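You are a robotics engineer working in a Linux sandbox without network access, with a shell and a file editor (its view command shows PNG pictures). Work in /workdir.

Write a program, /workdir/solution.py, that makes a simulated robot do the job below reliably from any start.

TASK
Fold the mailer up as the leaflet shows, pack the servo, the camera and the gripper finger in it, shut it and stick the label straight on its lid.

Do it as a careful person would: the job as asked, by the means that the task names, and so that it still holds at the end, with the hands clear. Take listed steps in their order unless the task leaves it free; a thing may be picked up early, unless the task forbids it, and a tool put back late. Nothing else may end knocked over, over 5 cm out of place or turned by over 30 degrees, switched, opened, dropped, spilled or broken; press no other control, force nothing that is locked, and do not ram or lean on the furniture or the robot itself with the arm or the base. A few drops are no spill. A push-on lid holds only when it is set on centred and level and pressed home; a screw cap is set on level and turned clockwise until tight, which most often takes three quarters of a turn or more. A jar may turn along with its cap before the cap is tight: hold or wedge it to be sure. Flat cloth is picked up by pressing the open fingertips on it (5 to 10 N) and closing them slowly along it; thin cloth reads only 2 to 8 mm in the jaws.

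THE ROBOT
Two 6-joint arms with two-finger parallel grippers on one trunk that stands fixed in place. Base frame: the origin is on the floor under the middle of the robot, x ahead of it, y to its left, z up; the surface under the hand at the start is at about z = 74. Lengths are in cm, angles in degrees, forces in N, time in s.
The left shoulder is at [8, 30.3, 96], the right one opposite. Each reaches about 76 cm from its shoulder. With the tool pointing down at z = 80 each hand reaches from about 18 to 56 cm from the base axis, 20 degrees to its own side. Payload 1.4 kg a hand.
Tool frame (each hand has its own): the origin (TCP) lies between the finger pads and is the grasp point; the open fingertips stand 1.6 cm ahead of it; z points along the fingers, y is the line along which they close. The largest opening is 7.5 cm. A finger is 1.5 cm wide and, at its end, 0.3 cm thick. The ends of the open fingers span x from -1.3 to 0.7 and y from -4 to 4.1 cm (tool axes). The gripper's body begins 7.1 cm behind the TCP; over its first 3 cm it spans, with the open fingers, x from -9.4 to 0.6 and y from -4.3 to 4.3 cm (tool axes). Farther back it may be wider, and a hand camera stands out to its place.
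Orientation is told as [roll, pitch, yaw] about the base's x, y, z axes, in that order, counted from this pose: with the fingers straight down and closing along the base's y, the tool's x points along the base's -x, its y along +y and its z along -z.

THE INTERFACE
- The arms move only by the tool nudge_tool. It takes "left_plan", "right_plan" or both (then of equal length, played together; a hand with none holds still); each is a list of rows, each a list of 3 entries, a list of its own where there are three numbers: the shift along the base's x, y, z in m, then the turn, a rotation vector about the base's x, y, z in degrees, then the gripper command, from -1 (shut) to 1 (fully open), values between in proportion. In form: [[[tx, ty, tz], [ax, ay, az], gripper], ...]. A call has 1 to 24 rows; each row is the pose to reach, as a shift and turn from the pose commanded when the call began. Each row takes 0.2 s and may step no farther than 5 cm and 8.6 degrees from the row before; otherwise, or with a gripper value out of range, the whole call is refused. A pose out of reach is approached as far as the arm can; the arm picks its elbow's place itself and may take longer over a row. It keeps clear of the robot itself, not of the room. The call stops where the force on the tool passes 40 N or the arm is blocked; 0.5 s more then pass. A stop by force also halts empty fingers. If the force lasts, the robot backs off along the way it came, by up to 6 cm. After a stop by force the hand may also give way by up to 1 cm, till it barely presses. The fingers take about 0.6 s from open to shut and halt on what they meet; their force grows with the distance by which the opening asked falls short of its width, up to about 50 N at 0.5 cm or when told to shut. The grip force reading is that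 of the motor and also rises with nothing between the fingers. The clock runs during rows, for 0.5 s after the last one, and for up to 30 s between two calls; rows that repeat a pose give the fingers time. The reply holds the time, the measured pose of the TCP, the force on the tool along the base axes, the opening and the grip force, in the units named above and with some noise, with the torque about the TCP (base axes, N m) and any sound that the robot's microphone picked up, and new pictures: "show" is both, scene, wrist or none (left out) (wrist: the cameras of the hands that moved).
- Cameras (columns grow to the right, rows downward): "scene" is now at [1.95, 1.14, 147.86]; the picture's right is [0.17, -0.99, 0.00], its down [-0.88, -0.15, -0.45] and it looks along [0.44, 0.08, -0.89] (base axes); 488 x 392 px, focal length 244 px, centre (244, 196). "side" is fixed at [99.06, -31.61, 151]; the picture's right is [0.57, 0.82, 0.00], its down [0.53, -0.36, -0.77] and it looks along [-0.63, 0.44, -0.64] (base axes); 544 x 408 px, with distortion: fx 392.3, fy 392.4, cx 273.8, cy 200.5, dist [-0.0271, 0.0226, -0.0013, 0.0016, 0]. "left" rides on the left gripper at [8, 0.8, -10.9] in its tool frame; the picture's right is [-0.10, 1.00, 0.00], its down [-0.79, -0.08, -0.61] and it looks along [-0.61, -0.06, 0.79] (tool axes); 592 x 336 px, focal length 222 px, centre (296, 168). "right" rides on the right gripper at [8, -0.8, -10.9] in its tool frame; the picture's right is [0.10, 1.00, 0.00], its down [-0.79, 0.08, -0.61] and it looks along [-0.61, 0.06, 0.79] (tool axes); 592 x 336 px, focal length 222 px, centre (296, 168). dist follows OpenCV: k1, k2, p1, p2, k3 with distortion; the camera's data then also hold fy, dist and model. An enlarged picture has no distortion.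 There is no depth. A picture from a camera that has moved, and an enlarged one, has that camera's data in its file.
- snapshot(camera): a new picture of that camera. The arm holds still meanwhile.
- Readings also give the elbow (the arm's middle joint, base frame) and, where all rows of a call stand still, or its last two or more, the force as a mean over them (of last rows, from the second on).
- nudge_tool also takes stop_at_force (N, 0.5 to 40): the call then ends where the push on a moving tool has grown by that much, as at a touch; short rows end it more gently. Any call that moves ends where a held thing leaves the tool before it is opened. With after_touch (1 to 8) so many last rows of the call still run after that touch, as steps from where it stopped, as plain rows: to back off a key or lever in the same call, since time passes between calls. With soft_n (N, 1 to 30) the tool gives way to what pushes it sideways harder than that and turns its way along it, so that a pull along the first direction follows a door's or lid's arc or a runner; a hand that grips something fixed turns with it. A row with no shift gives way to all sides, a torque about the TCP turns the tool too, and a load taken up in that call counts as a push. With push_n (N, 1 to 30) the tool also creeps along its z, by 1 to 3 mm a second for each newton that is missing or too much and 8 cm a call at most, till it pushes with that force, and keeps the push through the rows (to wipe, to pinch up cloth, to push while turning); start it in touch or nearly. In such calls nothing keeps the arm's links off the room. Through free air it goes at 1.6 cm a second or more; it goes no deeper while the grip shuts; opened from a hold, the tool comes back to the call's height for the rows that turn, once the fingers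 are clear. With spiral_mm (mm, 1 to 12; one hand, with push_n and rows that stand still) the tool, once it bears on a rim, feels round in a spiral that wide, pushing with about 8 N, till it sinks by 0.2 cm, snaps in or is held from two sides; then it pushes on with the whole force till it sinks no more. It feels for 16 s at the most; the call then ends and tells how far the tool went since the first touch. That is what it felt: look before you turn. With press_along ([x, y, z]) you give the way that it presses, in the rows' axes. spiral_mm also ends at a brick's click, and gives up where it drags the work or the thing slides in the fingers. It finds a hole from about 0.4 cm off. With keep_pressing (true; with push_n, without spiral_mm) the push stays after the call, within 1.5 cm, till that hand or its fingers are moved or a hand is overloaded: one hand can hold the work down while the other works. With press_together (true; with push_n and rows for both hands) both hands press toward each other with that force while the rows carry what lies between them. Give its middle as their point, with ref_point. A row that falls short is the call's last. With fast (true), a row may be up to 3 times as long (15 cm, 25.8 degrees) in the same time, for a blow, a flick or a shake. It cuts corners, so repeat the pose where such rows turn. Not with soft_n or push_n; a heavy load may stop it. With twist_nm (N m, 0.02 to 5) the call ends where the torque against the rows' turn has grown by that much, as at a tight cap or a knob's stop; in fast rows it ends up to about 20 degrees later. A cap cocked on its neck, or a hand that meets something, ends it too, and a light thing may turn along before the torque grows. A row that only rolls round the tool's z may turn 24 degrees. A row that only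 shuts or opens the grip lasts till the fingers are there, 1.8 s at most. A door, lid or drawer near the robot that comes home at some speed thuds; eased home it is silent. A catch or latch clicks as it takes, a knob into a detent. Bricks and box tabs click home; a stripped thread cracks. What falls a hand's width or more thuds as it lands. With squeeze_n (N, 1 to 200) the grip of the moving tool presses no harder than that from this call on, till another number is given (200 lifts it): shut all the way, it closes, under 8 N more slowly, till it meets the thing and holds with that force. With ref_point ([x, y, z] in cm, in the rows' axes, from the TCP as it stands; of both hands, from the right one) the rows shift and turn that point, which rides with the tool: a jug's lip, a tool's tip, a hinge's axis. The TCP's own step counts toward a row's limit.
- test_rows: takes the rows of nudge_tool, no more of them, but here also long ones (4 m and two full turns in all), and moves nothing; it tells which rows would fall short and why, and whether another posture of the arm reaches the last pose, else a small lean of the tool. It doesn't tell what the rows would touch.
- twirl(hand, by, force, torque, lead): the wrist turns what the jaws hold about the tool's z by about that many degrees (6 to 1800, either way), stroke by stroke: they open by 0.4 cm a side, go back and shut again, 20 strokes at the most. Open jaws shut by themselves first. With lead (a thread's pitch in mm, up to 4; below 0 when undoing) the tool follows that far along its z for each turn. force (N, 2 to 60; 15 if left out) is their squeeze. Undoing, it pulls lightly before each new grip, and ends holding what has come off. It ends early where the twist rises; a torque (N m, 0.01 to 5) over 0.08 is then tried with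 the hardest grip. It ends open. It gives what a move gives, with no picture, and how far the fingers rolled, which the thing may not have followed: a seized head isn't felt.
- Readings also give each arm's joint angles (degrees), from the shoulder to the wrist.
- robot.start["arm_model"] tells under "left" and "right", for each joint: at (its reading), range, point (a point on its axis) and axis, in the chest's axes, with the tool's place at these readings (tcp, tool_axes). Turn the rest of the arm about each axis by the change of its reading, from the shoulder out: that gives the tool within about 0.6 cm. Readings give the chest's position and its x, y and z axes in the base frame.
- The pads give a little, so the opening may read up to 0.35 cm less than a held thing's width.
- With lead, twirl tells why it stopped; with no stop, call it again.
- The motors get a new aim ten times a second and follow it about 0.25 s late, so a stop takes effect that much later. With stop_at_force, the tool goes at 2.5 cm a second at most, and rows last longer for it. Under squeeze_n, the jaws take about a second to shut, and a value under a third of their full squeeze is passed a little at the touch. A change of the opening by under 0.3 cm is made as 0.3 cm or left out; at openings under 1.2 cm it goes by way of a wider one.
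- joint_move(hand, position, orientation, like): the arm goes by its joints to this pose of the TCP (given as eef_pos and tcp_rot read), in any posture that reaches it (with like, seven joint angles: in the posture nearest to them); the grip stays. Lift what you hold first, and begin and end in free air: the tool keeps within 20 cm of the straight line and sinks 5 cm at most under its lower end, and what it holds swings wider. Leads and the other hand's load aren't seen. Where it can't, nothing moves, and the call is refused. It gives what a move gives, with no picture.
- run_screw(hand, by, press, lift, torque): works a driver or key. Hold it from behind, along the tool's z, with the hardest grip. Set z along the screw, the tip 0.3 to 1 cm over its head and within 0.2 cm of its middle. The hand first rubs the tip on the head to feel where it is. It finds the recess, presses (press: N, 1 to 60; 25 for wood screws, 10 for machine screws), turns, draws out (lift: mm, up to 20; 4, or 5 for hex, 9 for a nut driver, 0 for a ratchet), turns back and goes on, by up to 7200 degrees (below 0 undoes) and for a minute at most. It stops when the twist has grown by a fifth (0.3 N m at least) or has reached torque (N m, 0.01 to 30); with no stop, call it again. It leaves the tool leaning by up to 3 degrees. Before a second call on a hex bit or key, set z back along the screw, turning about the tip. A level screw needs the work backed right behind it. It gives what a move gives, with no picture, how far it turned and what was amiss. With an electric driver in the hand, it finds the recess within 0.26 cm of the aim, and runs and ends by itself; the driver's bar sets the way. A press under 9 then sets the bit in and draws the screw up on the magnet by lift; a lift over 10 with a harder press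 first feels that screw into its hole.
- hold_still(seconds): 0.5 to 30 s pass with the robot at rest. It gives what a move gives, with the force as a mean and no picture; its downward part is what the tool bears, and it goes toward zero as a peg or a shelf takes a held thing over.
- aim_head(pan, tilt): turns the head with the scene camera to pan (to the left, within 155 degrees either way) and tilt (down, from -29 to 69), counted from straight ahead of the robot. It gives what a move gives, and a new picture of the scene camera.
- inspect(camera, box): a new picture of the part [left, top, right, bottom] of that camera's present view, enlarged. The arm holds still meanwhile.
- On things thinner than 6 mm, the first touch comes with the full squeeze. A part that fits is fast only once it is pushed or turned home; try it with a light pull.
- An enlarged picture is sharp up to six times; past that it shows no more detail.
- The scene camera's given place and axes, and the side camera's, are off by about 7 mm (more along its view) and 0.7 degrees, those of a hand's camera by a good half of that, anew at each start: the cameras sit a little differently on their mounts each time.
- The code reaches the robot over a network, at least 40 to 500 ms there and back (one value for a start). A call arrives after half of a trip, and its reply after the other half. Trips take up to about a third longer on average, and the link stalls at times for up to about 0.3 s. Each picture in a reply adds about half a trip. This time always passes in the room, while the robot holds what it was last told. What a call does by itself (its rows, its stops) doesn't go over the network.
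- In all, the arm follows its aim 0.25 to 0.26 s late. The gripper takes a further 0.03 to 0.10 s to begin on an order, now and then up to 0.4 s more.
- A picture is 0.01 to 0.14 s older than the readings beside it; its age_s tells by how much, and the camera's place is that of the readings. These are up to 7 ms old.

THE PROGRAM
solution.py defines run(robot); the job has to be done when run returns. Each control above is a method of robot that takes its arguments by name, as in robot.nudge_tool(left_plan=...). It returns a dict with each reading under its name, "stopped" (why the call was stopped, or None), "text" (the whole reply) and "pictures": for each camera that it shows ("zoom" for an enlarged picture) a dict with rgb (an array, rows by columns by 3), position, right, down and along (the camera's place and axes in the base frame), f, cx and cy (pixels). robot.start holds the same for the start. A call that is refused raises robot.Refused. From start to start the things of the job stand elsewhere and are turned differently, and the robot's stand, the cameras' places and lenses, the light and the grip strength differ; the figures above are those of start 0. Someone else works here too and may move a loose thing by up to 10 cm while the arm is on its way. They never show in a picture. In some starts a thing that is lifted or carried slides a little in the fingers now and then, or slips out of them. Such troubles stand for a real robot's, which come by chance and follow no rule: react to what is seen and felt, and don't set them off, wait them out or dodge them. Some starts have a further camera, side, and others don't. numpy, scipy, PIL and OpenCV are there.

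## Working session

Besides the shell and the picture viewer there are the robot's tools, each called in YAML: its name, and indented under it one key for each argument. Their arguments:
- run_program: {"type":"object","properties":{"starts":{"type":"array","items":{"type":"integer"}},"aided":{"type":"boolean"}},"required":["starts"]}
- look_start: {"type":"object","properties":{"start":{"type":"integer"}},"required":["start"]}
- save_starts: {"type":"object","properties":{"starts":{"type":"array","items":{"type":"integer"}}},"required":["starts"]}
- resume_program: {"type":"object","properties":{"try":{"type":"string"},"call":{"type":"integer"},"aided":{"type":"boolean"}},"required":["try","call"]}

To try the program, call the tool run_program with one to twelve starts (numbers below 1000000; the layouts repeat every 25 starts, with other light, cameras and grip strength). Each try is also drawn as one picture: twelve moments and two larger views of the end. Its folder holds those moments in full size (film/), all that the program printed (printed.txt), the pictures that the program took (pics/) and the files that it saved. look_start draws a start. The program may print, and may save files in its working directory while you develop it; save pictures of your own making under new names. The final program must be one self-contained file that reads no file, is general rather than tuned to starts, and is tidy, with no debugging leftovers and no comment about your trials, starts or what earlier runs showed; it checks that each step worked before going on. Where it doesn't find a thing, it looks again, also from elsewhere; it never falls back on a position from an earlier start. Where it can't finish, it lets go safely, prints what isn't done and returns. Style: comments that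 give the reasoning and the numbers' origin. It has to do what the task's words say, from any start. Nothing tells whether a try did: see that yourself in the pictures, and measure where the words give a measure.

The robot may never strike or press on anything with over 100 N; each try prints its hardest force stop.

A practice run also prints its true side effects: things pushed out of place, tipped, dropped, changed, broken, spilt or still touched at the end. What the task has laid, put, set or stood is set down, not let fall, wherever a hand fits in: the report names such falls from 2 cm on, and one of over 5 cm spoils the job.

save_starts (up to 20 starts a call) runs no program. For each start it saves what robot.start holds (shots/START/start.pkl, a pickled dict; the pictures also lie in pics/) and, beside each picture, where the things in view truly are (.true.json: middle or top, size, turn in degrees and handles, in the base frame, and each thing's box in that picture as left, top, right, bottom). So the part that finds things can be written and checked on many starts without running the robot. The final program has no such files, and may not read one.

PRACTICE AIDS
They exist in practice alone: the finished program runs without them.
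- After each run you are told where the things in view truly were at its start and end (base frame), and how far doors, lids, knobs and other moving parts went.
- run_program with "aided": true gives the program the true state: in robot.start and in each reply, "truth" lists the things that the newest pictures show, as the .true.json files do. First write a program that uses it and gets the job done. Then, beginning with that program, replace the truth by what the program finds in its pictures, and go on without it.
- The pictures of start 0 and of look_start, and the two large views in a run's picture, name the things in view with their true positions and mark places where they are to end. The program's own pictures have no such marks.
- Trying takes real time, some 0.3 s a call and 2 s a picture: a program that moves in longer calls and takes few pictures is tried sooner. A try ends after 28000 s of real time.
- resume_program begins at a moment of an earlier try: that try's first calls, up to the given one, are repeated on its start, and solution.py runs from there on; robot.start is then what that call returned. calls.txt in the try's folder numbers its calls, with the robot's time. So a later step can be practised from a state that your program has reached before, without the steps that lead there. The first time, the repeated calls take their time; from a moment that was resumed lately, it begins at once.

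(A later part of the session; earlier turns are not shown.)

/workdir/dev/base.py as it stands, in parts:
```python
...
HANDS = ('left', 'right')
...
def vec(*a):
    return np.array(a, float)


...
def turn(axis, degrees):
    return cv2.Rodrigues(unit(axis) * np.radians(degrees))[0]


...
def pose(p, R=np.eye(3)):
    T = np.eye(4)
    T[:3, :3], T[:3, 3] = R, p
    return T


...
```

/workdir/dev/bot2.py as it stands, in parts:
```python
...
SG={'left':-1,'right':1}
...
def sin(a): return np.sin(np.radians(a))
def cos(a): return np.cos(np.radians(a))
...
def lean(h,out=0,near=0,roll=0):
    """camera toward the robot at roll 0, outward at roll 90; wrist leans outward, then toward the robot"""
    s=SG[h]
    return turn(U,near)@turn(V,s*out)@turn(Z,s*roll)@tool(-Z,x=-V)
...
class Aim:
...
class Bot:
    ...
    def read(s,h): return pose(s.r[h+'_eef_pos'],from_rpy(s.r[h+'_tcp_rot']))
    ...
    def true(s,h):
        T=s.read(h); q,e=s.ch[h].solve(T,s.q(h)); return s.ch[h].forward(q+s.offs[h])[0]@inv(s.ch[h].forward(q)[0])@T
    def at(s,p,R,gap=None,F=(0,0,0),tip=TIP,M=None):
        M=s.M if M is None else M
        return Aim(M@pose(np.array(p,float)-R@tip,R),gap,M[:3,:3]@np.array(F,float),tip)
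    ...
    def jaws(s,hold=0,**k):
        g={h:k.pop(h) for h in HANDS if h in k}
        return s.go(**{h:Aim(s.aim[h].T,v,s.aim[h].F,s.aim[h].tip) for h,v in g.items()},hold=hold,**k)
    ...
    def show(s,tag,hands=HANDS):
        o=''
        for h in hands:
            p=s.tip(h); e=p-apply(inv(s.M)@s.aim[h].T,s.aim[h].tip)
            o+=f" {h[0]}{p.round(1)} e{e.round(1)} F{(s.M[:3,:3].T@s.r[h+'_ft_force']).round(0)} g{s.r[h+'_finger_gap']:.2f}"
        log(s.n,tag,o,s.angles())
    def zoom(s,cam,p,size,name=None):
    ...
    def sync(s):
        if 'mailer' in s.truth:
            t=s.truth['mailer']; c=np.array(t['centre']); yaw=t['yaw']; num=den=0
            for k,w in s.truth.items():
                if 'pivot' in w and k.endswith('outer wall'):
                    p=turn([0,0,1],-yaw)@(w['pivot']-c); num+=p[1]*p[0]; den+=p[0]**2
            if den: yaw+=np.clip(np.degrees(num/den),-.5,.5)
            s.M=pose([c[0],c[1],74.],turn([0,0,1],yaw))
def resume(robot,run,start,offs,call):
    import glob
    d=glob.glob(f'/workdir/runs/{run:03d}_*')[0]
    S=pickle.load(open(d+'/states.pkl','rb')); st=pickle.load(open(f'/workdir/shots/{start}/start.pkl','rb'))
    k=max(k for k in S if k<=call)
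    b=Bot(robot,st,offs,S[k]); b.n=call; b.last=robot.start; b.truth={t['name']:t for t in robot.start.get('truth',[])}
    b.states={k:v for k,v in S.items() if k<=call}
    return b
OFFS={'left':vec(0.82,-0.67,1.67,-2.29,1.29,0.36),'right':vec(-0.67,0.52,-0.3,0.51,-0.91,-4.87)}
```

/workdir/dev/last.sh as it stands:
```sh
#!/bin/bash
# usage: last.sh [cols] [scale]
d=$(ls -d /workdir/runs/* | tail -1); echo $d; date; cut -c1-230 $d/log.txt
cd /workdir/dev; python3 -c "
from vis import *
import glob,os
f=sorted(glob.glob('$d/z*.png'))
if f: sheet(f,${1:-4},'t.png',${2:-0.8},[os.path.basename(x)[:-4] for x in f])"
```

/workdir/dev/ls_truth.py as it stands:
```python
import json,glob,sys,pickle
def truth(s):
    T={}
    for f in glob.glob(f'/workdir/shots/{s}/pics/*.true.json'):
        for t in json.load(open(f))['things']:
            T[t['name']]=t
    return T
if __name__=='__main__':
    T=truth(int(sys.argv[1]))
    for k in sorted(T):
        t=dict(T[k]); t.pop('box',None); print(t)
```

View /workdir/dev/leaf.png

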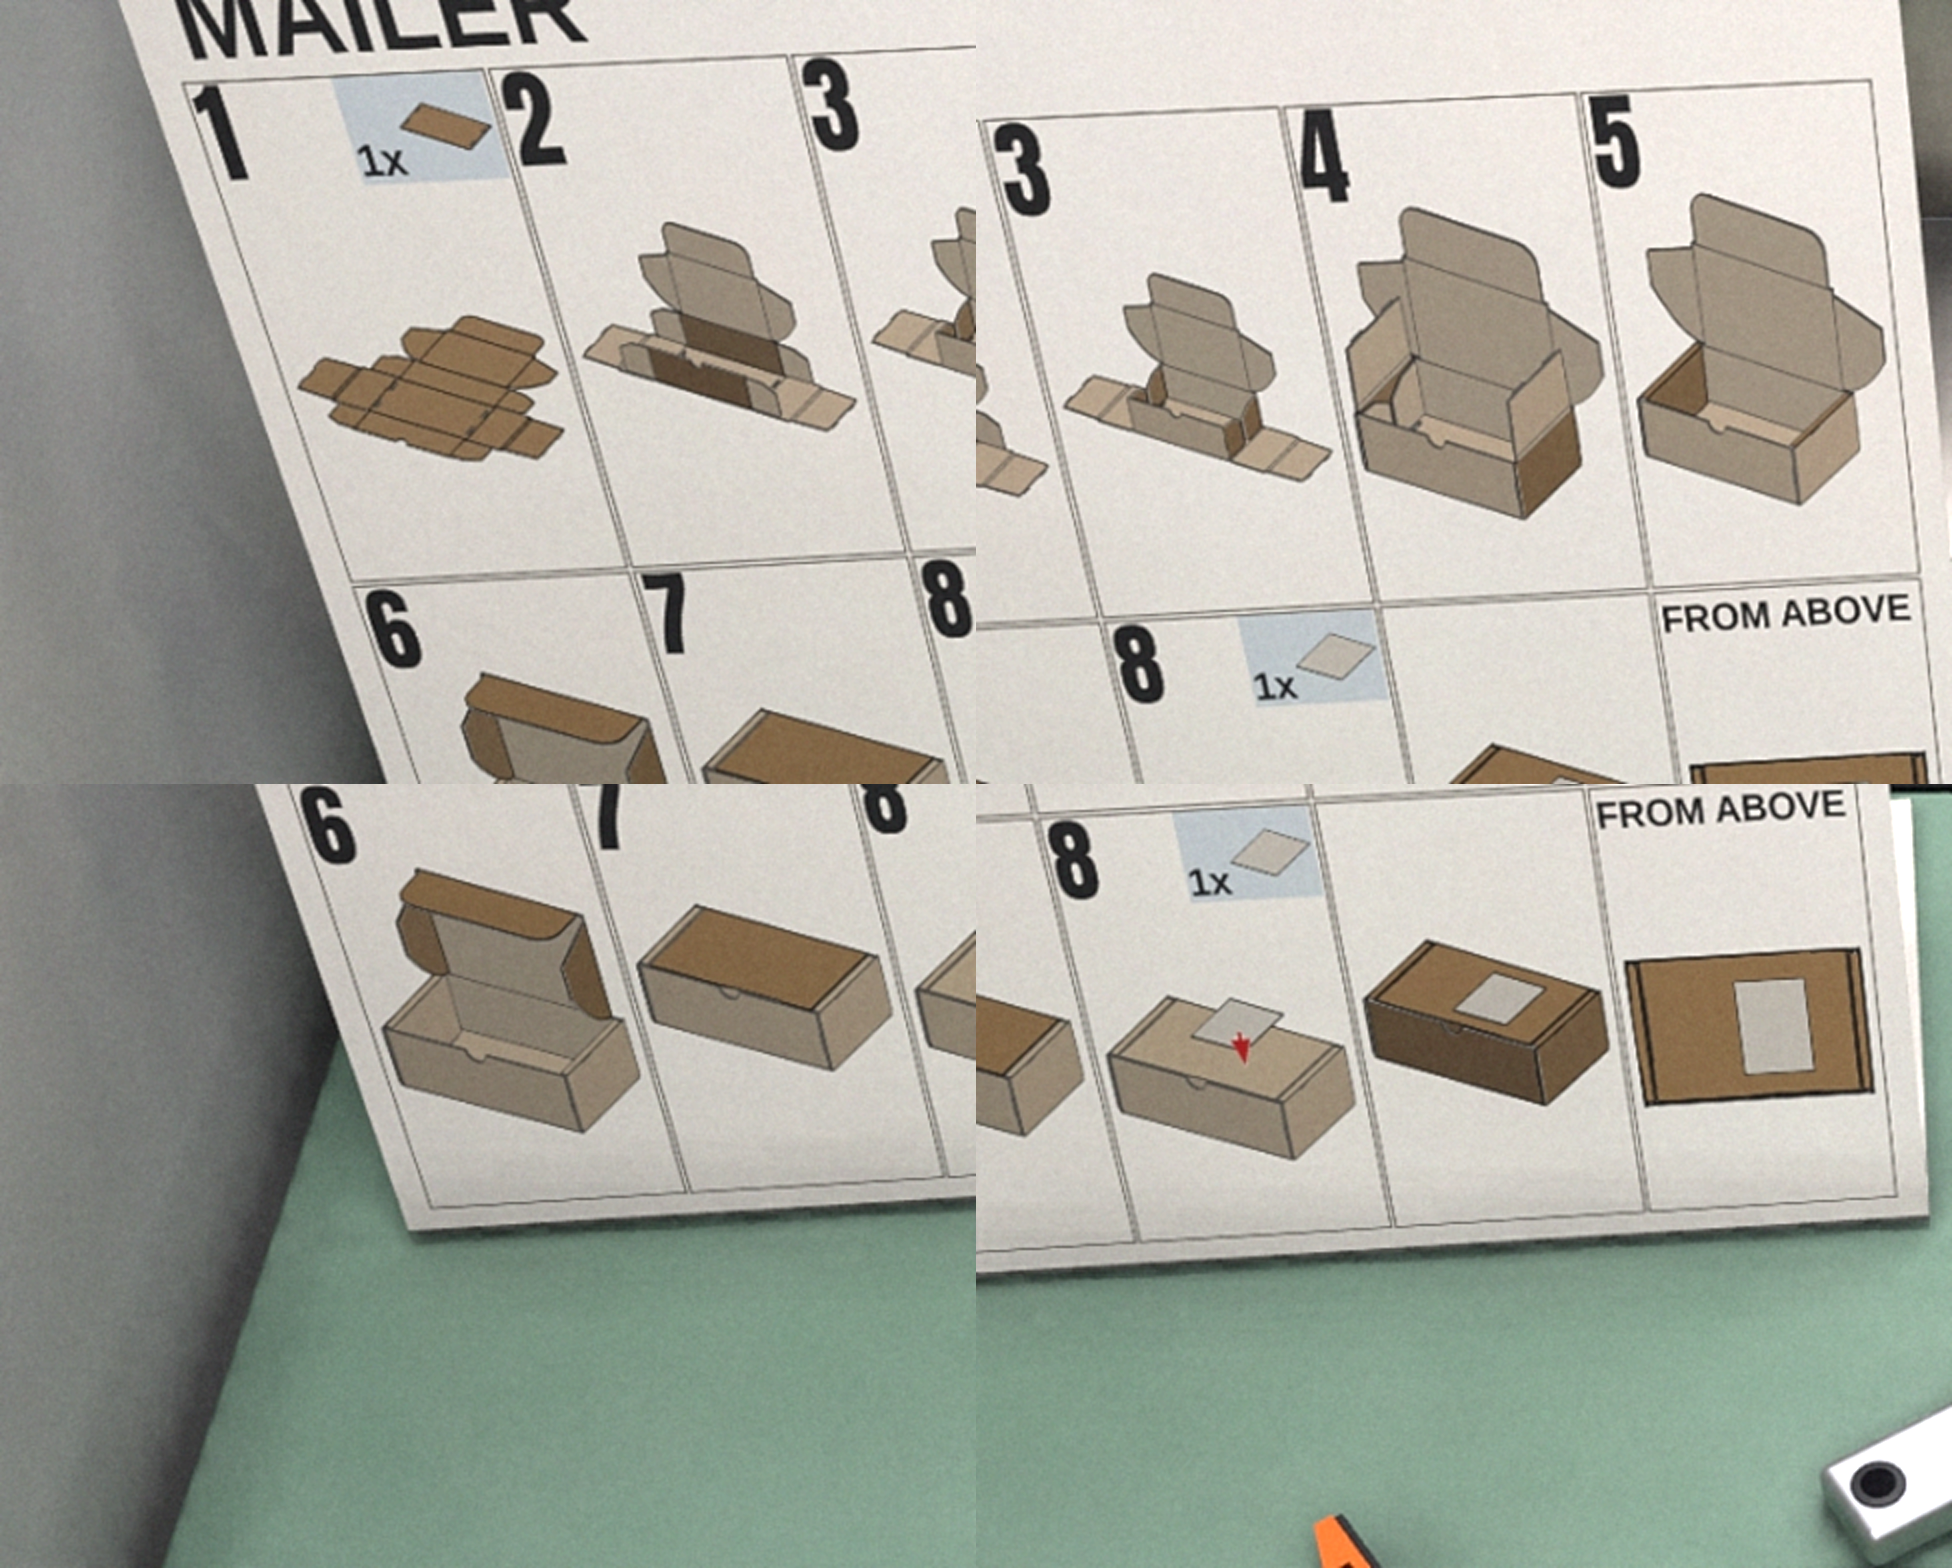

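```bash
cd /workdir/dev; cat vis.py; cat e13.py e14.py e15.py e19.py; ls ../shots/9 ../shots/9/*; python3 ls_truth.py 2>/dev/null | head -40
```

```text
from base import *
def cam_T(P): return pose(P['position'],np.c_[P['right'],P['down'],P['along']])
def proj(P,X,T=None):
    T=cam_T(P) if T is None else T
    c=(np.asarray(X,float)-T[:3,3])@T[:3,:3]
    return c[...,:2]/c[...,2:]*P['f']+[P['cx'],P['cy']]
def sheet(ims,cols,name,scale=1.,labels=None):
    ims=[cv2.imread(i) if isinstance(i,str) else i for i in ims]
    h,w=ims[0].shape[:2]; h=int(h*scale); w=int(w*scale)
    ims=[cv2.resize(i,(w,h),interpolation=cv2.INTER_AREA if scale<1 else cv2.INTER_CUBIC) for i in ims]
    for k,i in enumerate(ims): cv2.putText(i,str(labels[k] if labels else k),(4,16),0,0.5,(0,255,255),1)
    while len(ims)%cols: ims.append(np.zeros_like(ims[0]))
    cv2.imwrite(name,np.vstack([np.hstack(ims[r:r+cols]) for r in range(0,len(ims),cols)]))
def rect(P,T,ra,rb,S=30,a=0,b=1,off=0,grid=2,gamma=0.7,cT=None):
    A,B=np.meshgrid(np.arange(ra[0],ra[1],1/S),np.arange(rb[1],rb[0],-1/S))
    X=np.zeros(A.shape+(3,)); X[...,a]=A; X[...,b]=B; X[...,3-a-b]=off
    uv=proj(P,apply(T,X),cT).astype(np.float32)
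    im=cv2.remap(P['rgb'][:,:,::-1],uv[...,0]-.5,uv[...,1]-.5,cv2.INTER_CUBIC)
    im=(255*(im/255.)**gamma).astype(np.uint8)
    if grid:
        for x in range(int(ra[0]),int(ra[1])+1):
            if x%grid==0:
                c=int(round((x-ra[0])*S)); im[:,min(c,im.shape[1]-1)]=im[:,min(c,im.shape[1]-1)]*0.75; cv2.putText(im,str(x),(c+2,12),0,0.4,(0,0,255),1)
        for y in range(int(rb[0]),int(rb[1])+1):
            if y%grid==0:
                c=int(round((rb[1]-y)*S)); im[min(c,im.shape[0]-1)]=im[min(c,im.shape[0]-1)]*0.75; cv2.putText(im,str(y),(2,c-2),0,0.4,(0,0,255),1)
    return im
OFFS={'left':vec(0.82,-0.67,1.67,-2.29,1.29,0.36),'right':vec(-0.67,0.52,-0.3,0.51,-0.91,-4.87)}
SG={'left':-1,'right':1}
def run(robot):
    b=Bot(robot,robot.start,OFFS); b.M=pose([41.5,-2.2,74.0],turn([0,0,1],-100.2))
    gap=2; g=gap/3.75-1; f=9; AL=8
    def fr(h,al):
        a=np.radians(al); R=tool([-SG[h]*np.sin(a),0,-np.cos(a)],x=[0,-1,0]); return R,vec(0.05,SG[h]*np.sign(R[0,1])*gap/2,1.6)
    def both(u,z,F=(0,0),**k):
        b.go(**{h:(b.at([SG[h]*u,-9,z],*fr(h,AL)),g,[-SG[h]*F[0],0,F[1]]) for h in HANDS},**k)
    def show(tag):
        for h in HANDS: b.show(tag,[h],fr(h,AL)[1])
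    both(16.6,12); both(16.6,1.8); both(16.6,0,(0,-4),step=0.35); show('down')
    both(15.2,0,(2,-4),step=0.35); both(15.1,0,(f,-3),step=0.35); show('push')
    for an in (5,10,15,20,25,30,35,40,50,60,70):
        t=np.radians(an)
        both(9.4+5.7*np.cos(t),5.7*np.sin(t),(f*np.cos(t)+3*np.sin(t),-f*np.sin(t)+3*np.cos(t)),step=0.35); show(f'arc{an}')
        if an>15 and max(b.ang('Lfe'),b.ang('Rfe'))<2: break
    b.zoom('scene',[0,0,2],60)
    both(14,7,step=1); show('off'); both(16,10); show('off')
    b.call('hold_still',seconds=2); show('2s')
    b.call('hold_still',seconds=10); show('12s')
    b.zoom('scene',[0,0,2],60)
OFFS={'left':vec(0.82,-0.67,1.67,-2.29,1.29,0.36),'right':vec(-0.67,0.52,-0.3,0.51,-0.91,-4.87)}
SG={'left':-1,'right':1}
CALL=19
def run(robot):
    b=resume(robot,19,9,OFFS); b.sync()
    def fr(h):
        a=np.radians(20); R=tool([-SG[h]*np.sin(a),0,-np.cos(a)],x=[0,-1,0]); return R,vec(0.05,-SG[h]*np.sign(R[0,1])*0.4,1.6)
    def both(pts,**k):
        b.go(**{h:[(b.at([SG[h]*u,-9.3,z],*fr(h)),-1) for u,z in pts] for h in HANDS},**k)
    def pt(an):
        t=np.radians(an)
        return (9.5+5.3*np.cos(t)-0.3*max(0,np.cos(t)),0.15+5.3*np.sin(t)-1*min(1,np.sin(t)*2))
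    both([(17,7),(16.5,2),(15,1.8)])
    for an in (70,90,110,125,140,140):
        ts=list(np.arange(40,an,10))+[an]
        both([pt(t) for t in ts],step=1); b.show(f'arc{an}',['right'],fr('right')[1])
        both([pt(t) for t in ts[::-1]]+[(15,1.8)],step=0.7); b.show(f'back',['right'],fr('right')[1])
    both([(16,5),(16,9)])
OFFS={'left':vec(0.82,-0.67,1.67,-2.29,1.29,0.36),'right':vec(-0.67,0.52,-0.3,0.51,-0.91,-4.87)}
SG={'left':-1,'right':1}
CALL=19
def run(robot):
    b=resume(robot,19,9,OFFS); b.sync()
    def fr(h):
        a=np.radians(28); R=tool([-SG[h]*np.sin(a),0,-np.cos(a)],x=[0,-1,0]); return R,vec(0.05,-SG[h]*np.sign(R[0,1])*0.3,1.6)
    def both(pts,F=None,**k):
        b.go(**{h:[(b.at([SG[h]*u,-9.3,z],*fr(h)),-1,F) for u,z in pts] for h in HANDS},**k)
    def pt(an):
        t=np.radians(an)
        return (9.5+5.3*np.cos(t)-0.3*max(0,np.cos(t))+0.9*max(0,-np.cos(t)),0.15+5.3*np.sin(t)-1*min(1,np.sin(t)*2)+(0.5 if an>160 else 0))
    both([(17,7),(16.5,2),(15,1.8)])
    for an,wait in ((100,0),(100,0),(100,0),(100,5),(100,20),(180,0),(180,5)):
        b.sync()
        ts=list(np.arange(40,an,15))+[an]
        both([pt(t) for t in ts],step=1.5); b.show(f'arc{an}',['right'],fr('right')[1])
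        if an==180: both([pt(an)],[0,0,-6]); b.show(f'press',['right'],fr('right')[1])
        if wait: b.call('hold_still',seconds=wait); b.show(f'held{wait}',['right'],fr('right')[1])
        both([pt(t) for t in ts[::-1] if t>=55]+[(14.5,2.5)],step=1.5); b.show(f'back',['right'],fr('right')[1])
    b.call('hold_still',seconds=15); b.show(f'later',['right'],fr('right')[1])
OFFS={'left':vec(0.82,-0.67,1.67,-2.29,1.29,0.36),'right':vec(-0.67,0.52,-0.3,0.51,-0.91,-4.87)}
SG={'left':-1,'right':1}
def run(robot):
    b=Bot(robot,robot.start,OFFS); b.M=pose([41.5,-2.2,74.0],turn([0,0,1],-100.2))
    gap=2; g=gap/3.75-1; f=11; AL=8
    def fr(h,al):
        a=np.radians(al); R=tool([-SG[h]*np.sin(a),0,-np.cos(a)],x=[0,-1,0]); return R,vec(0.05,SG[h]*np.sign(R[0,1])*gap/2,1.6)
    def both(u,z,F=(0,0),**k):
        b.go(**{h:(b.at([SG[h]*u,0,z],*fr(h,AL)),g,[-SG[h]*F[0],0,F[1]]) for h in HANDS},**k)
    def show(tag):
        for h in HANDS: b.show(tag,[h],fr(h,AL)[1])
    both(25.2,12); both(25.2,1.8); both(25.2,0,(0,-3),step=0.35); show('down')
    both(23.9,0,(2,-3),step=0.35); both(23.8,0,(f,-3),step=0.5); show('push')
    for an in (5,10,15,20,25,30,35,40,50,60,70,80,90):
        t=np.radians(an); T=min(3,an/10)
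        both(17+6.8*np.cos(t),6.8*np.sin(t),(f*np.cos(t)+T*np.sin(t),-f*np.sin(t)+T*np.cos(t)),step=0.35); show(f'arc{an}')
        if an>15 and max(b.ang('Li'),b.ang('Ri'))<1: break
    b.zoom('scene',[0,0,2],70)
    for an in (70,50):
        t=np.radians(an); both(17+6.8*np.cos(t),6.8*np.sin(t),(3*np.cos(t),-3*np.sin(t)),step=0.7); show(f'back{an}')
    both(24,9,step=1); show('off')
    b.zoom('scene',[0,0,2],70)
../shots/9/start.pkl

../shots/9:
pics
start.pkl

../shots/9/pics:
000_left.json
000_left.png
000_left.true.json
000_right.json
000_right.png
000_right.true.json
000_scene.json
000_scene.png
000_scene.true.json
000_side.json
000_side.png
000_side.true.json
```

View /workdir/start0/pics/000_side.png

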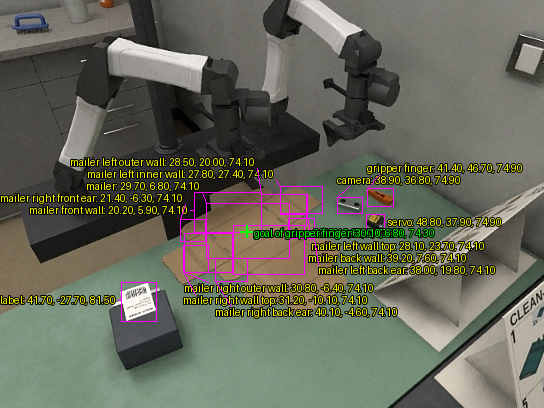

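```bash
cd /workdir/dev; python3 - <<'E'
import json
for n in range(25):
    T={}
    for c in ('scene','left','right','side'):
        try:
            d=json.load(open(f'/workdir/shots/{n}/pics/000_{c}.true.json'))
        except Exception as e: continue
        for t in (d if isinstance(d,list) else d.get('things',d.get('truth'))): T[t['name']]=t
    f=lambda k:(T[k].get('centre') or T[k].get('top'))[:2] if k in T else None
    print(n,'M',f('mailer'),T['mailer']['yaw'],'| servo',f('servo'),'cam',f('camera'),'fin',f('gripper finger'),'| label',f('label'),T.get('label',{}).get('yaw'))
E
```

```text
0 M [29.7, 6.8] -85.0 | servo [48.8, 37.9] cam [38.9, 36.8] fin [41.4, 46.7] | label [41.7, -27.7] -99.0
1 M [47.2, -1.9] -158.0 | servo [35.4, 14.1] cam [39.6, 45.6] fin [42.2, 35.6] | label [35.0, -35.0] -111.0
2 M [47.7, -8.1] 33.0 | servo [38.4, 31.2] cam [51.1, 39.9] fin [62.5, 33.0] | label [65.7, -31.1] -82.0
3 M [35.7, 3.3] -99.0 | servo [50.4, 47.1] cam [39.7, 33.0] fin [39.8, 43.7] | label [54.6, -33.5] -64.0
4 M [40.9, -19.2] -27.0 | servo [41.3, 38.5] cam [48.1, 17.0] fin [38.4, 17.7] | label [53.2, -42.4] -105.0
5 M [34.2, 8.1] -110.0 | servo [54.1, 45.6] cam [57.5, 30.6] fin [40.7, 37.7] | label [39.1, -31.7] -76.0
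6 M [40.1, -6.8] -117.0 | servo [30.7, 17.1] cam [48.5, 21.3] fin [40.1, 31.6] | label [46.0, -45.5] -68.0
7 M [33.5, -2.3] -78.0 | servo [44.0, 19.6] cam [48.8, 35.5] fin [52.9, 23.7] | label [43.8, -38.1] -123.0
8 M [34.5, -18.1] -77.0 | servo [39.2, 15.8] cam [44.5, 23.9] fin [52.7, 11.8] | label [54.9, -36.8] -113.0
9 M [41.5, -2.2] -100.0 | servo [28.5, 40.4] cam [27.8, 25.1] fin [45.3, 44.8] | label [33.0, -38.2] -105.0
10 M [32.6, 8.5] -93.0 | servo [49.4, 40.3] cam [38.3, 40.7] fin [40.2, 51.2] | label [28.5, -27.2] -120.0
11 M [33.0, -9.2] -96.0 | servo [38.5, 22.0] cam [47.9, 11.9] fin [20.4, 11.2] | label [37.0, -49.2] -83.0
12 M [39.2, -10.4] 25.0 | servo [50.3, 18.3] cam [34.7, 35.3] fin [49.8, 35.0] | label [54.2, -39.6] -71.0
13 M [42.4, -11.1] 11.0 | servo [27.7, 30.7] cam [37.2, 29.1] fin [47.8, 28.8] | label [36.9, -34.7] -128.0
14 M [36.4, 0.5] -78.0 | servo [47.9, 34.4] cam [28.0, 34.9] fin [36.7, 31.0] | label [60.9, -36.9] -127.0
15 M [37.6, -10.2] -112.0 | servo [30.5, 35.8] cam [55.5, 6.6] fin [49.5, 23.2] | label [57.3, -42.2] -78.0
16 M [47.6, -10.9] -113.0 | servo [41.4, 41.0] cam [39.4, 15.8] fin [53.7, 34.1] | label [56.3, -36.9] -120.0
17 M [52.0, -23.9] 22.0 | servo [28.2, 13.5] cam [45.5, 13.7] fin [40.7, 31.3] | label [43.3, -46.0] -120.0
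18 M [43.8, -4.4] -100.0 | servo [55.2, 24.0] cam [36.4, 23.0] fin [46.1, 30.4] | label [36.3, -40.7] -119.0
19 M [36.0, -4.1] -108.0 | servo [52.2, 34.7] cam [34.4, 29.0] fin [47.3, 25.9] | label [50.8, -32.7] -81.0
20 M [37.8, 4.7] -108.0 | servo [55.5, 27.1] cam [32.2, 39.0] fin [41.4, 37.1] | label [51.3, -36.5] -79.0
21 M [53.3, -4.4] 141.0 | servo [58.1, 19.0] cam [44.2, 28.8] fin [34.3, 21.2] | label [40.0, -48.2] -77.0
22 M [44.3, 1.7] 39.0 | servo [52.9, 26.8] cam [35.6, 40.4] fin [51.3, 42.6] | label [48.4, -27.1] -126.0
23 M [42.8, 10.3] -99.0 | servo [25.9, 39.0] cam [31.0, 47.8] fin [38.2, 57.5] | label [39.7, -29.2] -92.0
24 M [39.1, -2.1] -78.0 | servo [55.0, 25.9] cam [33.7, 30.9] fin [60.7, 35.9] | label [53.7, -38.6] -93.0
```

```bash
cd /workdir/dev; cat > st.py <<'E'
def lift_sides(b,goal):
    gap=2; f=11
    def aim(h,u,z,F=(0,0),M=None):
        R=lean(h,out=8); return b.at([SG[h]*u,0,z],R,gap,[-SG[h]*F[0],0,F[1]],vec(0,SG[h]*np.sign(R[0,1])*gap/2,1.6),M)
    def both(pts,**k): b.go(**{h:[aim(h,*p) for p in pts] for h in HANDS},**k)
    both([(25.2,12),(25.2,1.5)]); both([(25.2,0,(0,-2.5))],step=0.35); b.show('down')
    both([(23.9,0,(2,-2.5)),(23.6,0,(f,-2))],step=0.5,dF=1.5); b.show('push')
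    def arc(an,f=f):
        T=min(3.5,an/8); return 17+6.6*cos(an),6.8*sin(an),(f*cos(an)+T*sin(an),-f*sin(an)+T*cos(an))
    both([arc(an) for an in (3,6,9,12,15,18,21)],step=0.5); b.show('arc21')
    b.M=goal; both([arc(21)],step=1,ang=2); b.show('carried')
    for a in ((24,27,30,34,38),(42,46,50),(55,60)):
        both([arc(an) for an in a],step=0.5); b.show(f'arc{a[-1]}')
    both([(21,5.6,(2,0)),(23,5),(25,6),(25,9)],step=1.); b.show('off')
def holder(b,h,u,v,f,out=25,near=0,roll=0,z=0.28):
    R=lean(h,out,near,roll)
    b.go(**{h:[b.at([u,v,9],R,0),b.at([u,v,z+1.2],R,0)]})
    b.go(**{h:[b.at([u,v,z],R,0,[0,0,-2]),b.at([u,v,z],R,0,[0,0,-f])]},step=0.5,dF=3); b.show('hold',[h])
def unhold(b,h,up=9):
    a=b.aim[h]
    b.go(**{h:[Aim(a.T,a.gap,(0,0,0),a.tip),Aim(pose([0,0,up])@a.T,a.gap,(0,0,0),a.tip)]},dF=4)
def rollover(b,h,near=0,v=0):
    s=SG[h]
    def aim(u,z,out,gap=0,F=(0,0)):
        R=lean(h,out,near); return b.at([s*u,v,z],R,gap,[-s*F[0],0,F[1]],vec(0,-s*np.sign(R[0,1])*(gap/2+0.15),1.6))
    def go(tag,pts,**k): b.go(**{h:[aim(*p) for p in pts]},**k); b.show(tag,[h])
    go('start',[(25.5,8,40),(24.5,0.8,40)])
    def on(to,phi,r=4.5):
        return 9.83+7.2*cos(to)+r*cos(to+phi),0.15+7.2*sin(to)+r*sin(to+phi)
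    go('under',[(21.5,1.2,40,0,(2,1))],step=1)
    for to in (20,45,70,90):
        go(f'up{to}',[(*on(to,42),40,0,(2*sin(to+42),2*cos(to+42)))],step=1.5)
    for psi,out,gap in ((160,38,3),(180,35,6.1),(195,28,5.6),(210,20,4.9),(225,10,4.0),(240,3,3.1),(255,-2,2.0),(265,-3,1.2)):
        u,z=9.5+4.5*cos(psi)-0.3*sin(psi),6.9+4.5*sin(psi)-0.3*cos(psi)
        F=(np.interp(psi,[160,180,210,240,270],[1,0,2,3,3]),np.interp(psi,[160,180,210,240,270],[-3,-4,-3.8,-2.2,-1]))
        go(f'over{psi}',[(u-0.6*(psi>200),z,out,gap,F)],step=1,hold=1)
    b.zoom('scene',[s*9,0,4],30)
    R=lean(h,-2,near)
    b.go(**{h:b.at([s*9.5,v,2.3],R,0,[-s*2,0,-2])},hold=3); b.show('squeeze',[h])
    b.zoom('scene',[s*9,0,4],30)
    b.go(**{h:b.at([s*9.5,v,2.3],R,3)},hold=3); b.show('open',[h])
    b.go(**{h:b.at([s*9.5,v,12],R,3)},hold=3); b.show('off',[h])
    b.zoom('scene',[s*9,0,4],30)
E
cat > r.py <<'E'
def run(robot):
    b=Bot(robot,robot.start,OFFS); b.M=pose([41.5,-2.2,74.0],turn([0,0,1],-100.2))
    lift_sides(b,pose([37,-1,74.0],turn(Z,-90))); b.sync(); b.zoom('scene',[0,5,2],70)
    holder(b,'left',-6,0,18)
    rollover(b,'right')
E
cat > mk.sh <<'E'
#!/bin/bash
cd /workdir/dev; cat base.py bot2.py st.py r.py > ../solution.py; [ -n "$1" ] && python3 dry.py $1
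E
chmod +x mk.sh; ./mk.sh 9
```

```text
dry ok 46.60000000000001
```

run_program:
  starts: [9]
  aided: true

```text
start 9: the program ran to its end; ended at 53 s after 32 calls; force stops 0; side effects: spares box is still touched; picture: runs/028_start9/film.png
truly, at the start (base frame, cm): mailer middle [41.5, -2.2, 74.1], turned -100.0 degrees; servo middle [28.5, 40.4, 74.9], turned 28.0 degrees; mailer inside top [41.9, -2.3, 74.3], turned -100.0 degrees; camera middle [27.8, 25.1, 74.9], turned 112.0 degrees; gripper finger middle [45.3, 44.8, 74.9], turned 16.0 degrees; label middle [33.0, -38.2, 81.5], turned -105.0 degrees; mailer left front ear middle [34.4, 11.6, 74.1], turned to -0.0 degrees (shut 90.0, open 0.0); label feeder middle [37.1, -39.3, 77.7], turned -105.0 degrees; mailer left inner wall middle [45.2, 18.1, 74.1], turned to 0.0 degrees (shut 90.0, open 0.0); mailer left wall top middle [44.5, 14.5, 74.1], turned to 0.0 degrees (shut 90.0, open 0.0); mailer left outer wall middle [43.9, 10.8, 74.1], turned to 0.0 degrees (shut 90.0, open 0.0); mailer front wall middle [32.1, -0.5, 74.1], turned to 0.0 degrees (shut 90.0, open 0.0); mailer left back ear middle [53.0, 8.2, 74.1], turned to 0.0 degrees (shut 90.0, open 0.0); mailer right inner wall middle [37.8, -22.5, 74.1], turned to 0.0 degrees (shut 90.0, open 0.0); mailer right wall top middle [38.5, -18.9, 74.1], turned to 0.0 degrees (shut 90.0, open 0.0); mailer back wall middle [50.9, -3.9, 74.1], turned to -0.0 degrees (shut 90.0, open 0.0)
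truly, at the end (base frame, cm): mailer middle [38.5, -0.7, 74.1], turned -91.0 degrees; servo middle [28.5, 40.4, 74.9], turned 28.0 degrees; mailer inside top [38.9, -0.7, 74.3], turned -91.0 degrees; camera middle [27.8, 25.1, 74.9], turned 112.0 degrees; gripper finger middle [45.3, 44.8, 74.9], turned 16.0 degrees; label middle [33.0, -38.2, 81.5], turned -105.0 degrees; mailer left outer wall middle [38.7, 12.6, 74.1], turned to 0.0 degrees (shut 90.0, open 0.0); mailer left wall top middle [38.8, 16.3, 74.2], turned to 0.8 degrees (shut 90.0, open 0.0); mailer left front ear middle [29.3, 11.8, 74.2], turned to 0.0 degrees (shut 90.0, open 0.0); mailer left back ear middle [48.1, 11.4, 74.2], turned to 0.0 degrees (shut 90.0, open 0.0); mailer front wall middle [28.9, -0.5, 74.2], turned to 0.1 degrees (shut 90.0, open 0.0); mailer back wall middle [48.0, -0.9, 74.1], turned to 0.0 degrees (shut 90.0, open 0.0); mailer left inner wall middle [38.9, 19.1, 76.5], turned to 42.9 degrees (shut 90.0, open 0.0); mailer right outer wall middle [38.2, -13.9, 74.2], turned to 0.0 degrees (shut 90.0, open 0.0); mailer right inner wall middle [38.1, -20.4, 76.5], turned to 43.6 degrees (shut 90.0, open 0.0); mailer right wall top middle [38.1, -17.6, 74.2], turned to -0.2 degrees (shut 90.0, open 0.0)
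truly, parts that move: mailer left front ear turns from 90 (shut) to 0 (open) degrees: -0 at the start, -0 to -0 on the way, 0 at the end; mailer left inner wall turns from 90 (shut) to 0 (open) degrees: 0 at the start, 0 to 86.2 on the way, 42.9 at the end; mailer left wall top turns from 90 (shut) to 0 (open) degrees: 0 at the start, 0 to 13 on the way, 0.8 at the end; mailer left outer wall turns from 90 (shut) to 0 (open) degrees: 0 at the start, -0.1 to 0 on the way, 0 at the end; mailer front wall turns from 90 (shut) to 0 (open) degrees: 0 at the start, 0 to 0.1 on the way, 0.1 at the end; mailer left back ear turns from 90 (shut) to 0 (open) degrees: 0 at the start, 0 to 0 on the way, 0 at the end; mailer right inner wall turns from 90 (shut) to 0 (open) degrees: 0 at the start, 0 to 86.9 on the way, 43.6 at the end; mailer right wall top turns from 90 (shut) to 0 (open) degrees: 0 at the start, -0.2 to 13.7 on the way, -0.2 at the end
```

```bash
cd /workdir/dev; ./last.sh 4 0.8
```

```text
/workdir/runs/028_start9
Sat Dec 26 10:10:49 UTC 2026
2 down  l[-25.3  -0.1  -0.2] e[-0.1 -0.1 -0.2] F[ 0. -1.  3.] g1.99 r[25.3 -0.3 -0.2] e[ 0.1 -0.3 -0.2] F[ 0. -1.  5.] g2.00  M=[41.5, -2.2, 74.1],-100.0,0
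3 push  l[-23.3  -0.2  -0.1] e[ 0.3 -0.2 -0.1] F[-12.   2.   3.] g2.10 r[23.6 -0.1 -0.2] e[-0.  -0.1 -0.2] F[12. -2.  2.] g2.11  M=[41.6, -2.1, 74.2],-100.0,0
4 arc21  l[-22.8  -0.    2.7] e[ 0.4 -0.   0.3] F[-11.  -0.   1.] g2.10 r[22.9 -0.1  2.7] e[-0.2 -0.1  0.2] F[11. -0.  1.] g2.11 Lt=12 Li=12.7 Rt=11.3 Ri=12.2 M=[41.6, -2.0, 74.1],-100.0,0
5 carried  l[-22.7   1.3   2.9] e[0.5 1.3 0.5] F[-11.   3.   3.] g2.10 r[23.   0.9  2.9] e[-0.2  0.9  0.5] F[11.  1.  4.] g2.10 Lt=12.9 Li=13.7 Rt=12.8 Ri=13.9 M=[38.5, -1.0, 74.1],-91.0,0
6 arc38  l[-21.4   1.3   4.7] e[0.8 1.3 0.5] F[-9.  0.  6.] g2.07 r[21.9  1.   4.6] e[-0.3  1.   0.4] F[11. -0.  5.] g2.08 Lt=13 Li=33.4 Rt=13.7 Ri=29.6 M=[38.4, -1.0, 74.1],-91.0,0
7 arc50  l[-19.1   1.3   6.1] e[2.2 1.3 0.9] F[-4.  2.  7.] g2.02 r[20.   1.1  5.9] e[-1.2  1.1  0.7] F[ 7.  1. 10.] g2.04 Lt=7 Li=65.1 Rt=5.6 Ri=60.1 M=[38.4, -1.0, 74.2],-91.0,0
8 arc60  l[-16.7   1.2   6.5] e[3.6 1.2 0.6] F[-1.  0.  3.] g2.00 r[16.9  1.1  6.6] e[-3.4  1.1  0.7] F[ 2. -1.  4.] g2.00 Lt=7.6 Li=86.2 Rt=7.7 Ri=86.9 M=[38.4, -1.0, 74.2],-91.0,0
9 off  l[-24.9  -0.1   8.9] e[ 0.1 -0.1 -0.1] F[ 0. -1. -1.] g2.00 r[24.9  0.   8.9] e[-0.1  0.  -0.1] F[-1.  0. -0.] g2.00 Lt=0.8 Li=42.9 Rt=1.1 Ri=43.6 M=[38.5, -0.6, 74.2],-91.0,0
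10 pic 1 None Lt=0.8 Li=42.9 Rt=1.1 Ri=43.6 M=[38.5, -0.6, 74.2],-91.0,0
12 hold  l[-6.4 -0.5 -0.2] e[-0.4 -0.5 -0.4] F[ 0. -1. 19.] g0.00 Lt=0.8 Li=42.9 Rt=1.1 Ri=43.6 M=[38.5, -0.7, 74.1],-91.0,0
13 start  r[24.9  0.3  3.2] e[0.4 0.3 2.4] F[ 2. -1. 15.] g0.00 Lt=0.8 Li=42.9 Rt=1.1 Ri=43.5 M=[38.5, -0.7, 74.1],-91.0,0
14 under  r[20.6  0.   2.4] e[-0.9  0.   1.2] F[ 0. -0.  1.] g0.00 Lt=0.8 Li=42.9 Ro=0.8 Rt=2.6 Ri=48.4 M=[38.5, -0.7, 74.1],-91.0,0
15 up20  r[18.1 -0.2  6.7] e[-0.6 -0.2  0.1] F[ 1.  0. -0.] g0.00 Lt=0.8 Li=42.9 Ro=11.2 Rt=6.1 Ri=67.1 M=[38.5, -0.7, 74.1],-91.0,0
16 up45  r[14.4 -0.1 10. ] e[-0.7 -0.1  0.3] F[ 1.  1. -0.] g0.00 Lt=0.8 Li=42.9 Ri=43.6 M=[38.5, -0.7, 74.1],-91.0,0
17 up70  r[10.1 -0.1 11. ] e[-0.5 -0.1 -0.1] F[-0. -0. -0.] g0.00 Lt=0.8 Li=42.9 Ri=43.6 M=[38.5, -0.7, 74.1],-91.0,0
18 up90  r[ 6.6 -0.1 10.6] e[-0.2 -0.1 -0.1] F[ 0. -2. -0.] g0.00 Lt=0.8 Li=42.9 Ri=43.6 M=[38.5, -0.7, 74.1],-91.0,0
19 over160  r[ 5.6 -0.5  7.6] e[ 0.5 -0.5 -1.1] F[ 0. -1.  1.] g3.00 Lt=0.8 Li=42.9 M=[38.5, -0.7, 74.1],-91.0,0
20 over180  r[ 6.  -0.7  5.5] e[ 1.  -0.7 -1.7] F[-0. -0. -0.] g6.10 Lt=0.8 Ri=43.6 M=[38.5, -0.7, 74.1],-91.0,0
21 over195  r[ 5.8 -0.4  4.9] e[ 0.6 -0.4 -1.2] F[0. 0. 1.] g5.60 Lt=0.8 Ri=43.6 M=[38.5, -0.7, 74.1],-91.0,0
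22 over210  r[ 5.1 -0.3  4.1] e[-0.  -0.3 -0.8] F[ 1. -2.  0.] g4.90 Lt=0.8 Ri=43.6 M=[38.5, -0.7, 74.1],-91.0,0
23 over225  r[5.2 0.  3.5] e[-0.7  0.  -0.4] F[ 1. -2.  0.] g4.00 Lt=0.8 M=[38.5, -0.7, 74.1],-91.0,0
24 over240  r[5.4 0.3 2.9] e[-1.5  0.3 -0.2] F[ 1.  0. -0.] g3.10 Lt=0.8 M=[38.5, -0.7, 74.1],-91.0,0
25 over255  r[6.3 0.3 2.5] e[-1.8  0.3 -0.1] F[ 1. -1.  0.] g2.00 Lt=0.8 M=[38.5, -0.7, 74.1],-91.0,0
26 over265  r[7.  0.4 2.4] e[-1.8  0.4 -0.1] F[ 0. -1.  0.] g1.20 Lt=0.8 M=[38.5, -0.7, 74.1],-91.0,0
27 pic 2 None Lt=0.8 M=[38.5, -0.7, 74.1],-91.0,0
28 squeeze  r[8.2 0.1 2. ] e[-1.3  0.1 -0.3] F[-1. -1.  0.] g0.00 Lt=0.8 Ri=43.6 M=[38.5, -0.7, 74.1],-91.0,0
29 pic 3 None Lt=0.8 Ri=43.6 M=[38.5, -0.7, 74.1],-91.0,0
30 open  r[ 9.4 -0.3  2. ] e[-0.1 -0.3 -0.3] F[ 0. -0.  0.] g3.00 Lt=0.8 Ri=43.6 M=[38.5, -0.7, 74.1],-91.0,0
31 off  r[ 9.4 -0.2 11.9] e[-0.1 -0.2 -0.1] F[-0.  0. -0.] g3.00 Lt=0.8 Li=42.9 Ri=43.6 M=[38.5, -0.7, 74.1],-91.0,0
32 pic 4 None Lt=0.8 Li=42.9 Ri=43.6 M=[38.5, -0.7, 74.1],-91.0,0
```

```bash
cd /workdir/dev; python3 - <<'E'
s=open('st.py').read()
a=s.index("    go('start'"); c=s.index("    for psi,out,gap in")
s=s[:a]+'''    def on(to,ab,r=4.5):
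        return 9.83+7.4*cos(to)+r*cos(ab),0.15+7.4*sin(to)+r*sin(ab)
    def pin(to,ab,gap,F=(0,0),back=0):
        u,z=on(to,ab,3.9+back)
        return b.at([s*u,v,z],lean(h,90-ab,near),gap,[-s*F[0],0,F[1]])
    b.go(**{h:[pin(0,65,5,back=7),pin(0,58,5,back=-0.8)]}); b.show('astride',[h])
    b.go(**{h:pin(0,62,0,back=-0.5)},hold=2); b.show('pinch',[h])
    for to,ab in ((20,72),(45,85),(70,100),(85,112)):
        b.go(**{h:pin(to,ab,0,(2.5*sin(to),2.5*cos(to)),-0.5)},step=1.5); b.show(f'up{to}',[h])
    b.go(**{h:pin(55,90,0)},step=1.5); b.jaws(**{h:3}); b.go(**{h:pin(55,90,3,back=5)}); b.show('free',[h])
    go('behind',[(21,15,15),(20,8.5,15)])
    go('push',[(15,9.5,25,0,(1,0))],step=1.5)
    go('push',[(10,11,30,0,(2,0))],step=1.5)
    go('push',[(6.8,10.8,35,0,(2,-1))],step=1.5)
'''+s[c:]
open('st.py','w').write(s)
E
cat > r.py <<'E'
def run(robot):
    b=resume(robot,28,9,OFFS,12); b.sync()
    rollover(b,'right')
E
./mk.sh
```

```text
(no output)
```

resume_program:
  try: "028_start9"
  call: 12
  aided: true

```text
start 9: the program ran to its end; ended at 62 s after 27 calls; force stops 0; side effects: spares box is still touched; picture: runs/029_start9/film.png
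truly, at the start (base frame, cm): mailer middle [41.5, -2.2, 74.1], turned -100.0 degrees; servo middle [28.5, 40.4, 74.9], turned 28.0 degrees; mailer inside top [41.9, -2.3, 74.3], turned -100.0 degrees; camera middle [27.8, 25.1, 74.9], turned 112.0 degrees; gripper finger middle [45.3, 44.8, 74.9], turned 16.0 degrees; label middle [33.0, -38.2, 81.5], turned -105.0 degrees; mailer left front ear middle [34.4, 11.6, 74.1], turned to -0.0 degrees (shut 90.0, open 0.0); label feeder middle [37.1, -39.3, 77.7], turned -105.0 degrees; mailer left inner wall middle [45.2, 18.1, 74.1], turned to 0.0 degrees (shut 90.0, open 0.0); mailer left wall top middle [44.5, 14.5, 74.1], turned to 0.0 degrees (shut 90.0, open 0.0); mailer left outer wall middle [43.9, 10.8, 74.1], turned to 0.0 degrees (shut 90.0, open 0.0); mailer front wall middle [32.1, -0.5, 74.1], turned to 0.0 degrees (shut 90.0, open 0.0); mailer left back ear middle [53.0, 8.2, 74.1], turned to 0.0 degrees (shut 90.0, open 0.0); mailer right inner wall middle [37.8, -22.5, 74.1], turned to 0.0 degrees (shut 90.0, open 0.0); mailer right wall top middle [38.5, -18.9, 74.1], turned to 0.0 degrees (shut 90.0, open 0.0); mailer back wall middle [50.9, -3.9, 74.1], turned to -0.0 degrees (shut 90.0, open 0.0)
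truly, at the end (base frame, cm): mailer middle [38.5, -0.8, 74.1], turned -91.0 degrees; servo middle [28.5, 40.4, 74.9], turned 28.0 degrees; mailer inside top [38.9, -0.8, 74.3], turned -91.0 degrees; camera middle [27.8, 25.1, 74.9], turned 112.0 degrees; gripper finger middle [45.3, 44.8, 74.9], turned 16.0 degrees; label middle [33.0, -38.2, 81.5], turned -105.0 degrees; mailer left outer wall middle [38.8, 12.5, 74.2], turned to 0.2 degrees (shut 90.0, open 0.0); mailer right inner wall middle [38.2, -15.3, 81.3], turned to 82.6 degrees (shut 90.0, open 0.0); mailer left wall top middle [38.8, 16.2, 74.2], turned to 0.8 degrees (shut 90.0, open 0.0); mailer left front ear middle [29.3, 11.7, 74.2], turned to 0.2 degrees (shut 90.0, open 0.0); mailer left back ear middle [48.1, 11.3, 74.2], turned to 0.2 degrees (shut 90.0, open 0.0); mailer front wall middle [29.0, -0.6, 74.2], turned to 0.1 degrees (shut 90.0, open 0.0); mailer right wall top middle [38.1, -16.6, 78.1], turned to 0.2 degrees (shut 90.0, open 0.0); mailer back wall middle [48.0, -1.0, 74.1], turned to 0.0 degrees (shut 90.0, open 0.0); mailer right outer wall middle [38.2, -13.4, 76.0], turned to 33.6 degrees (shut 90.0, open 0.0); mailer left inner wall middle [38.9, 19.0, 76.5], turned to 42.8 degrees (shut 90.0, open 0.0)
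truly, parts that move: mailer left front ear turns from 90 (shut) to 0 (open) degrees: -0 at the start, -0 to 0.2 on the way, 0.2 at the end; mailer left inner wall turns from 90 (shut) to 0 (open) degrees: 0 at the start, 0 to 86.2 on the way, 42.8 at the end; mailer left wall top turns from 90 (shut) to 0 (open) degrees: 0 at the start, 0 to 13 on the way, 0.8 at the end; mailer left outer wall turns from 90 (shut) to 0 (open) degrees: 0 at the start, -0.1 to 0.2 on the way, 0.2 at the end; mailer front wall turns from 90 (shut) to 0 (open) degrees: 0 at the start, 0 to 0.1 on the way, 0.1 at the end; mailer left back ear turns from 90 (shut) to 0 (open) degrees: 0 at the start, 0 to 0.2 on the way, 0.2 at the end; mailer right inner wall turns from 90 (shut) to 0 (open) degrees: 0 at the start, 0 to 154.8 on the way, 82.6 at the end; mailer right wall top turns from 90 (shut) to 0 (open) degrees: 0 at the start, -2 to 13.7 on the way, 0.2 at the end
```

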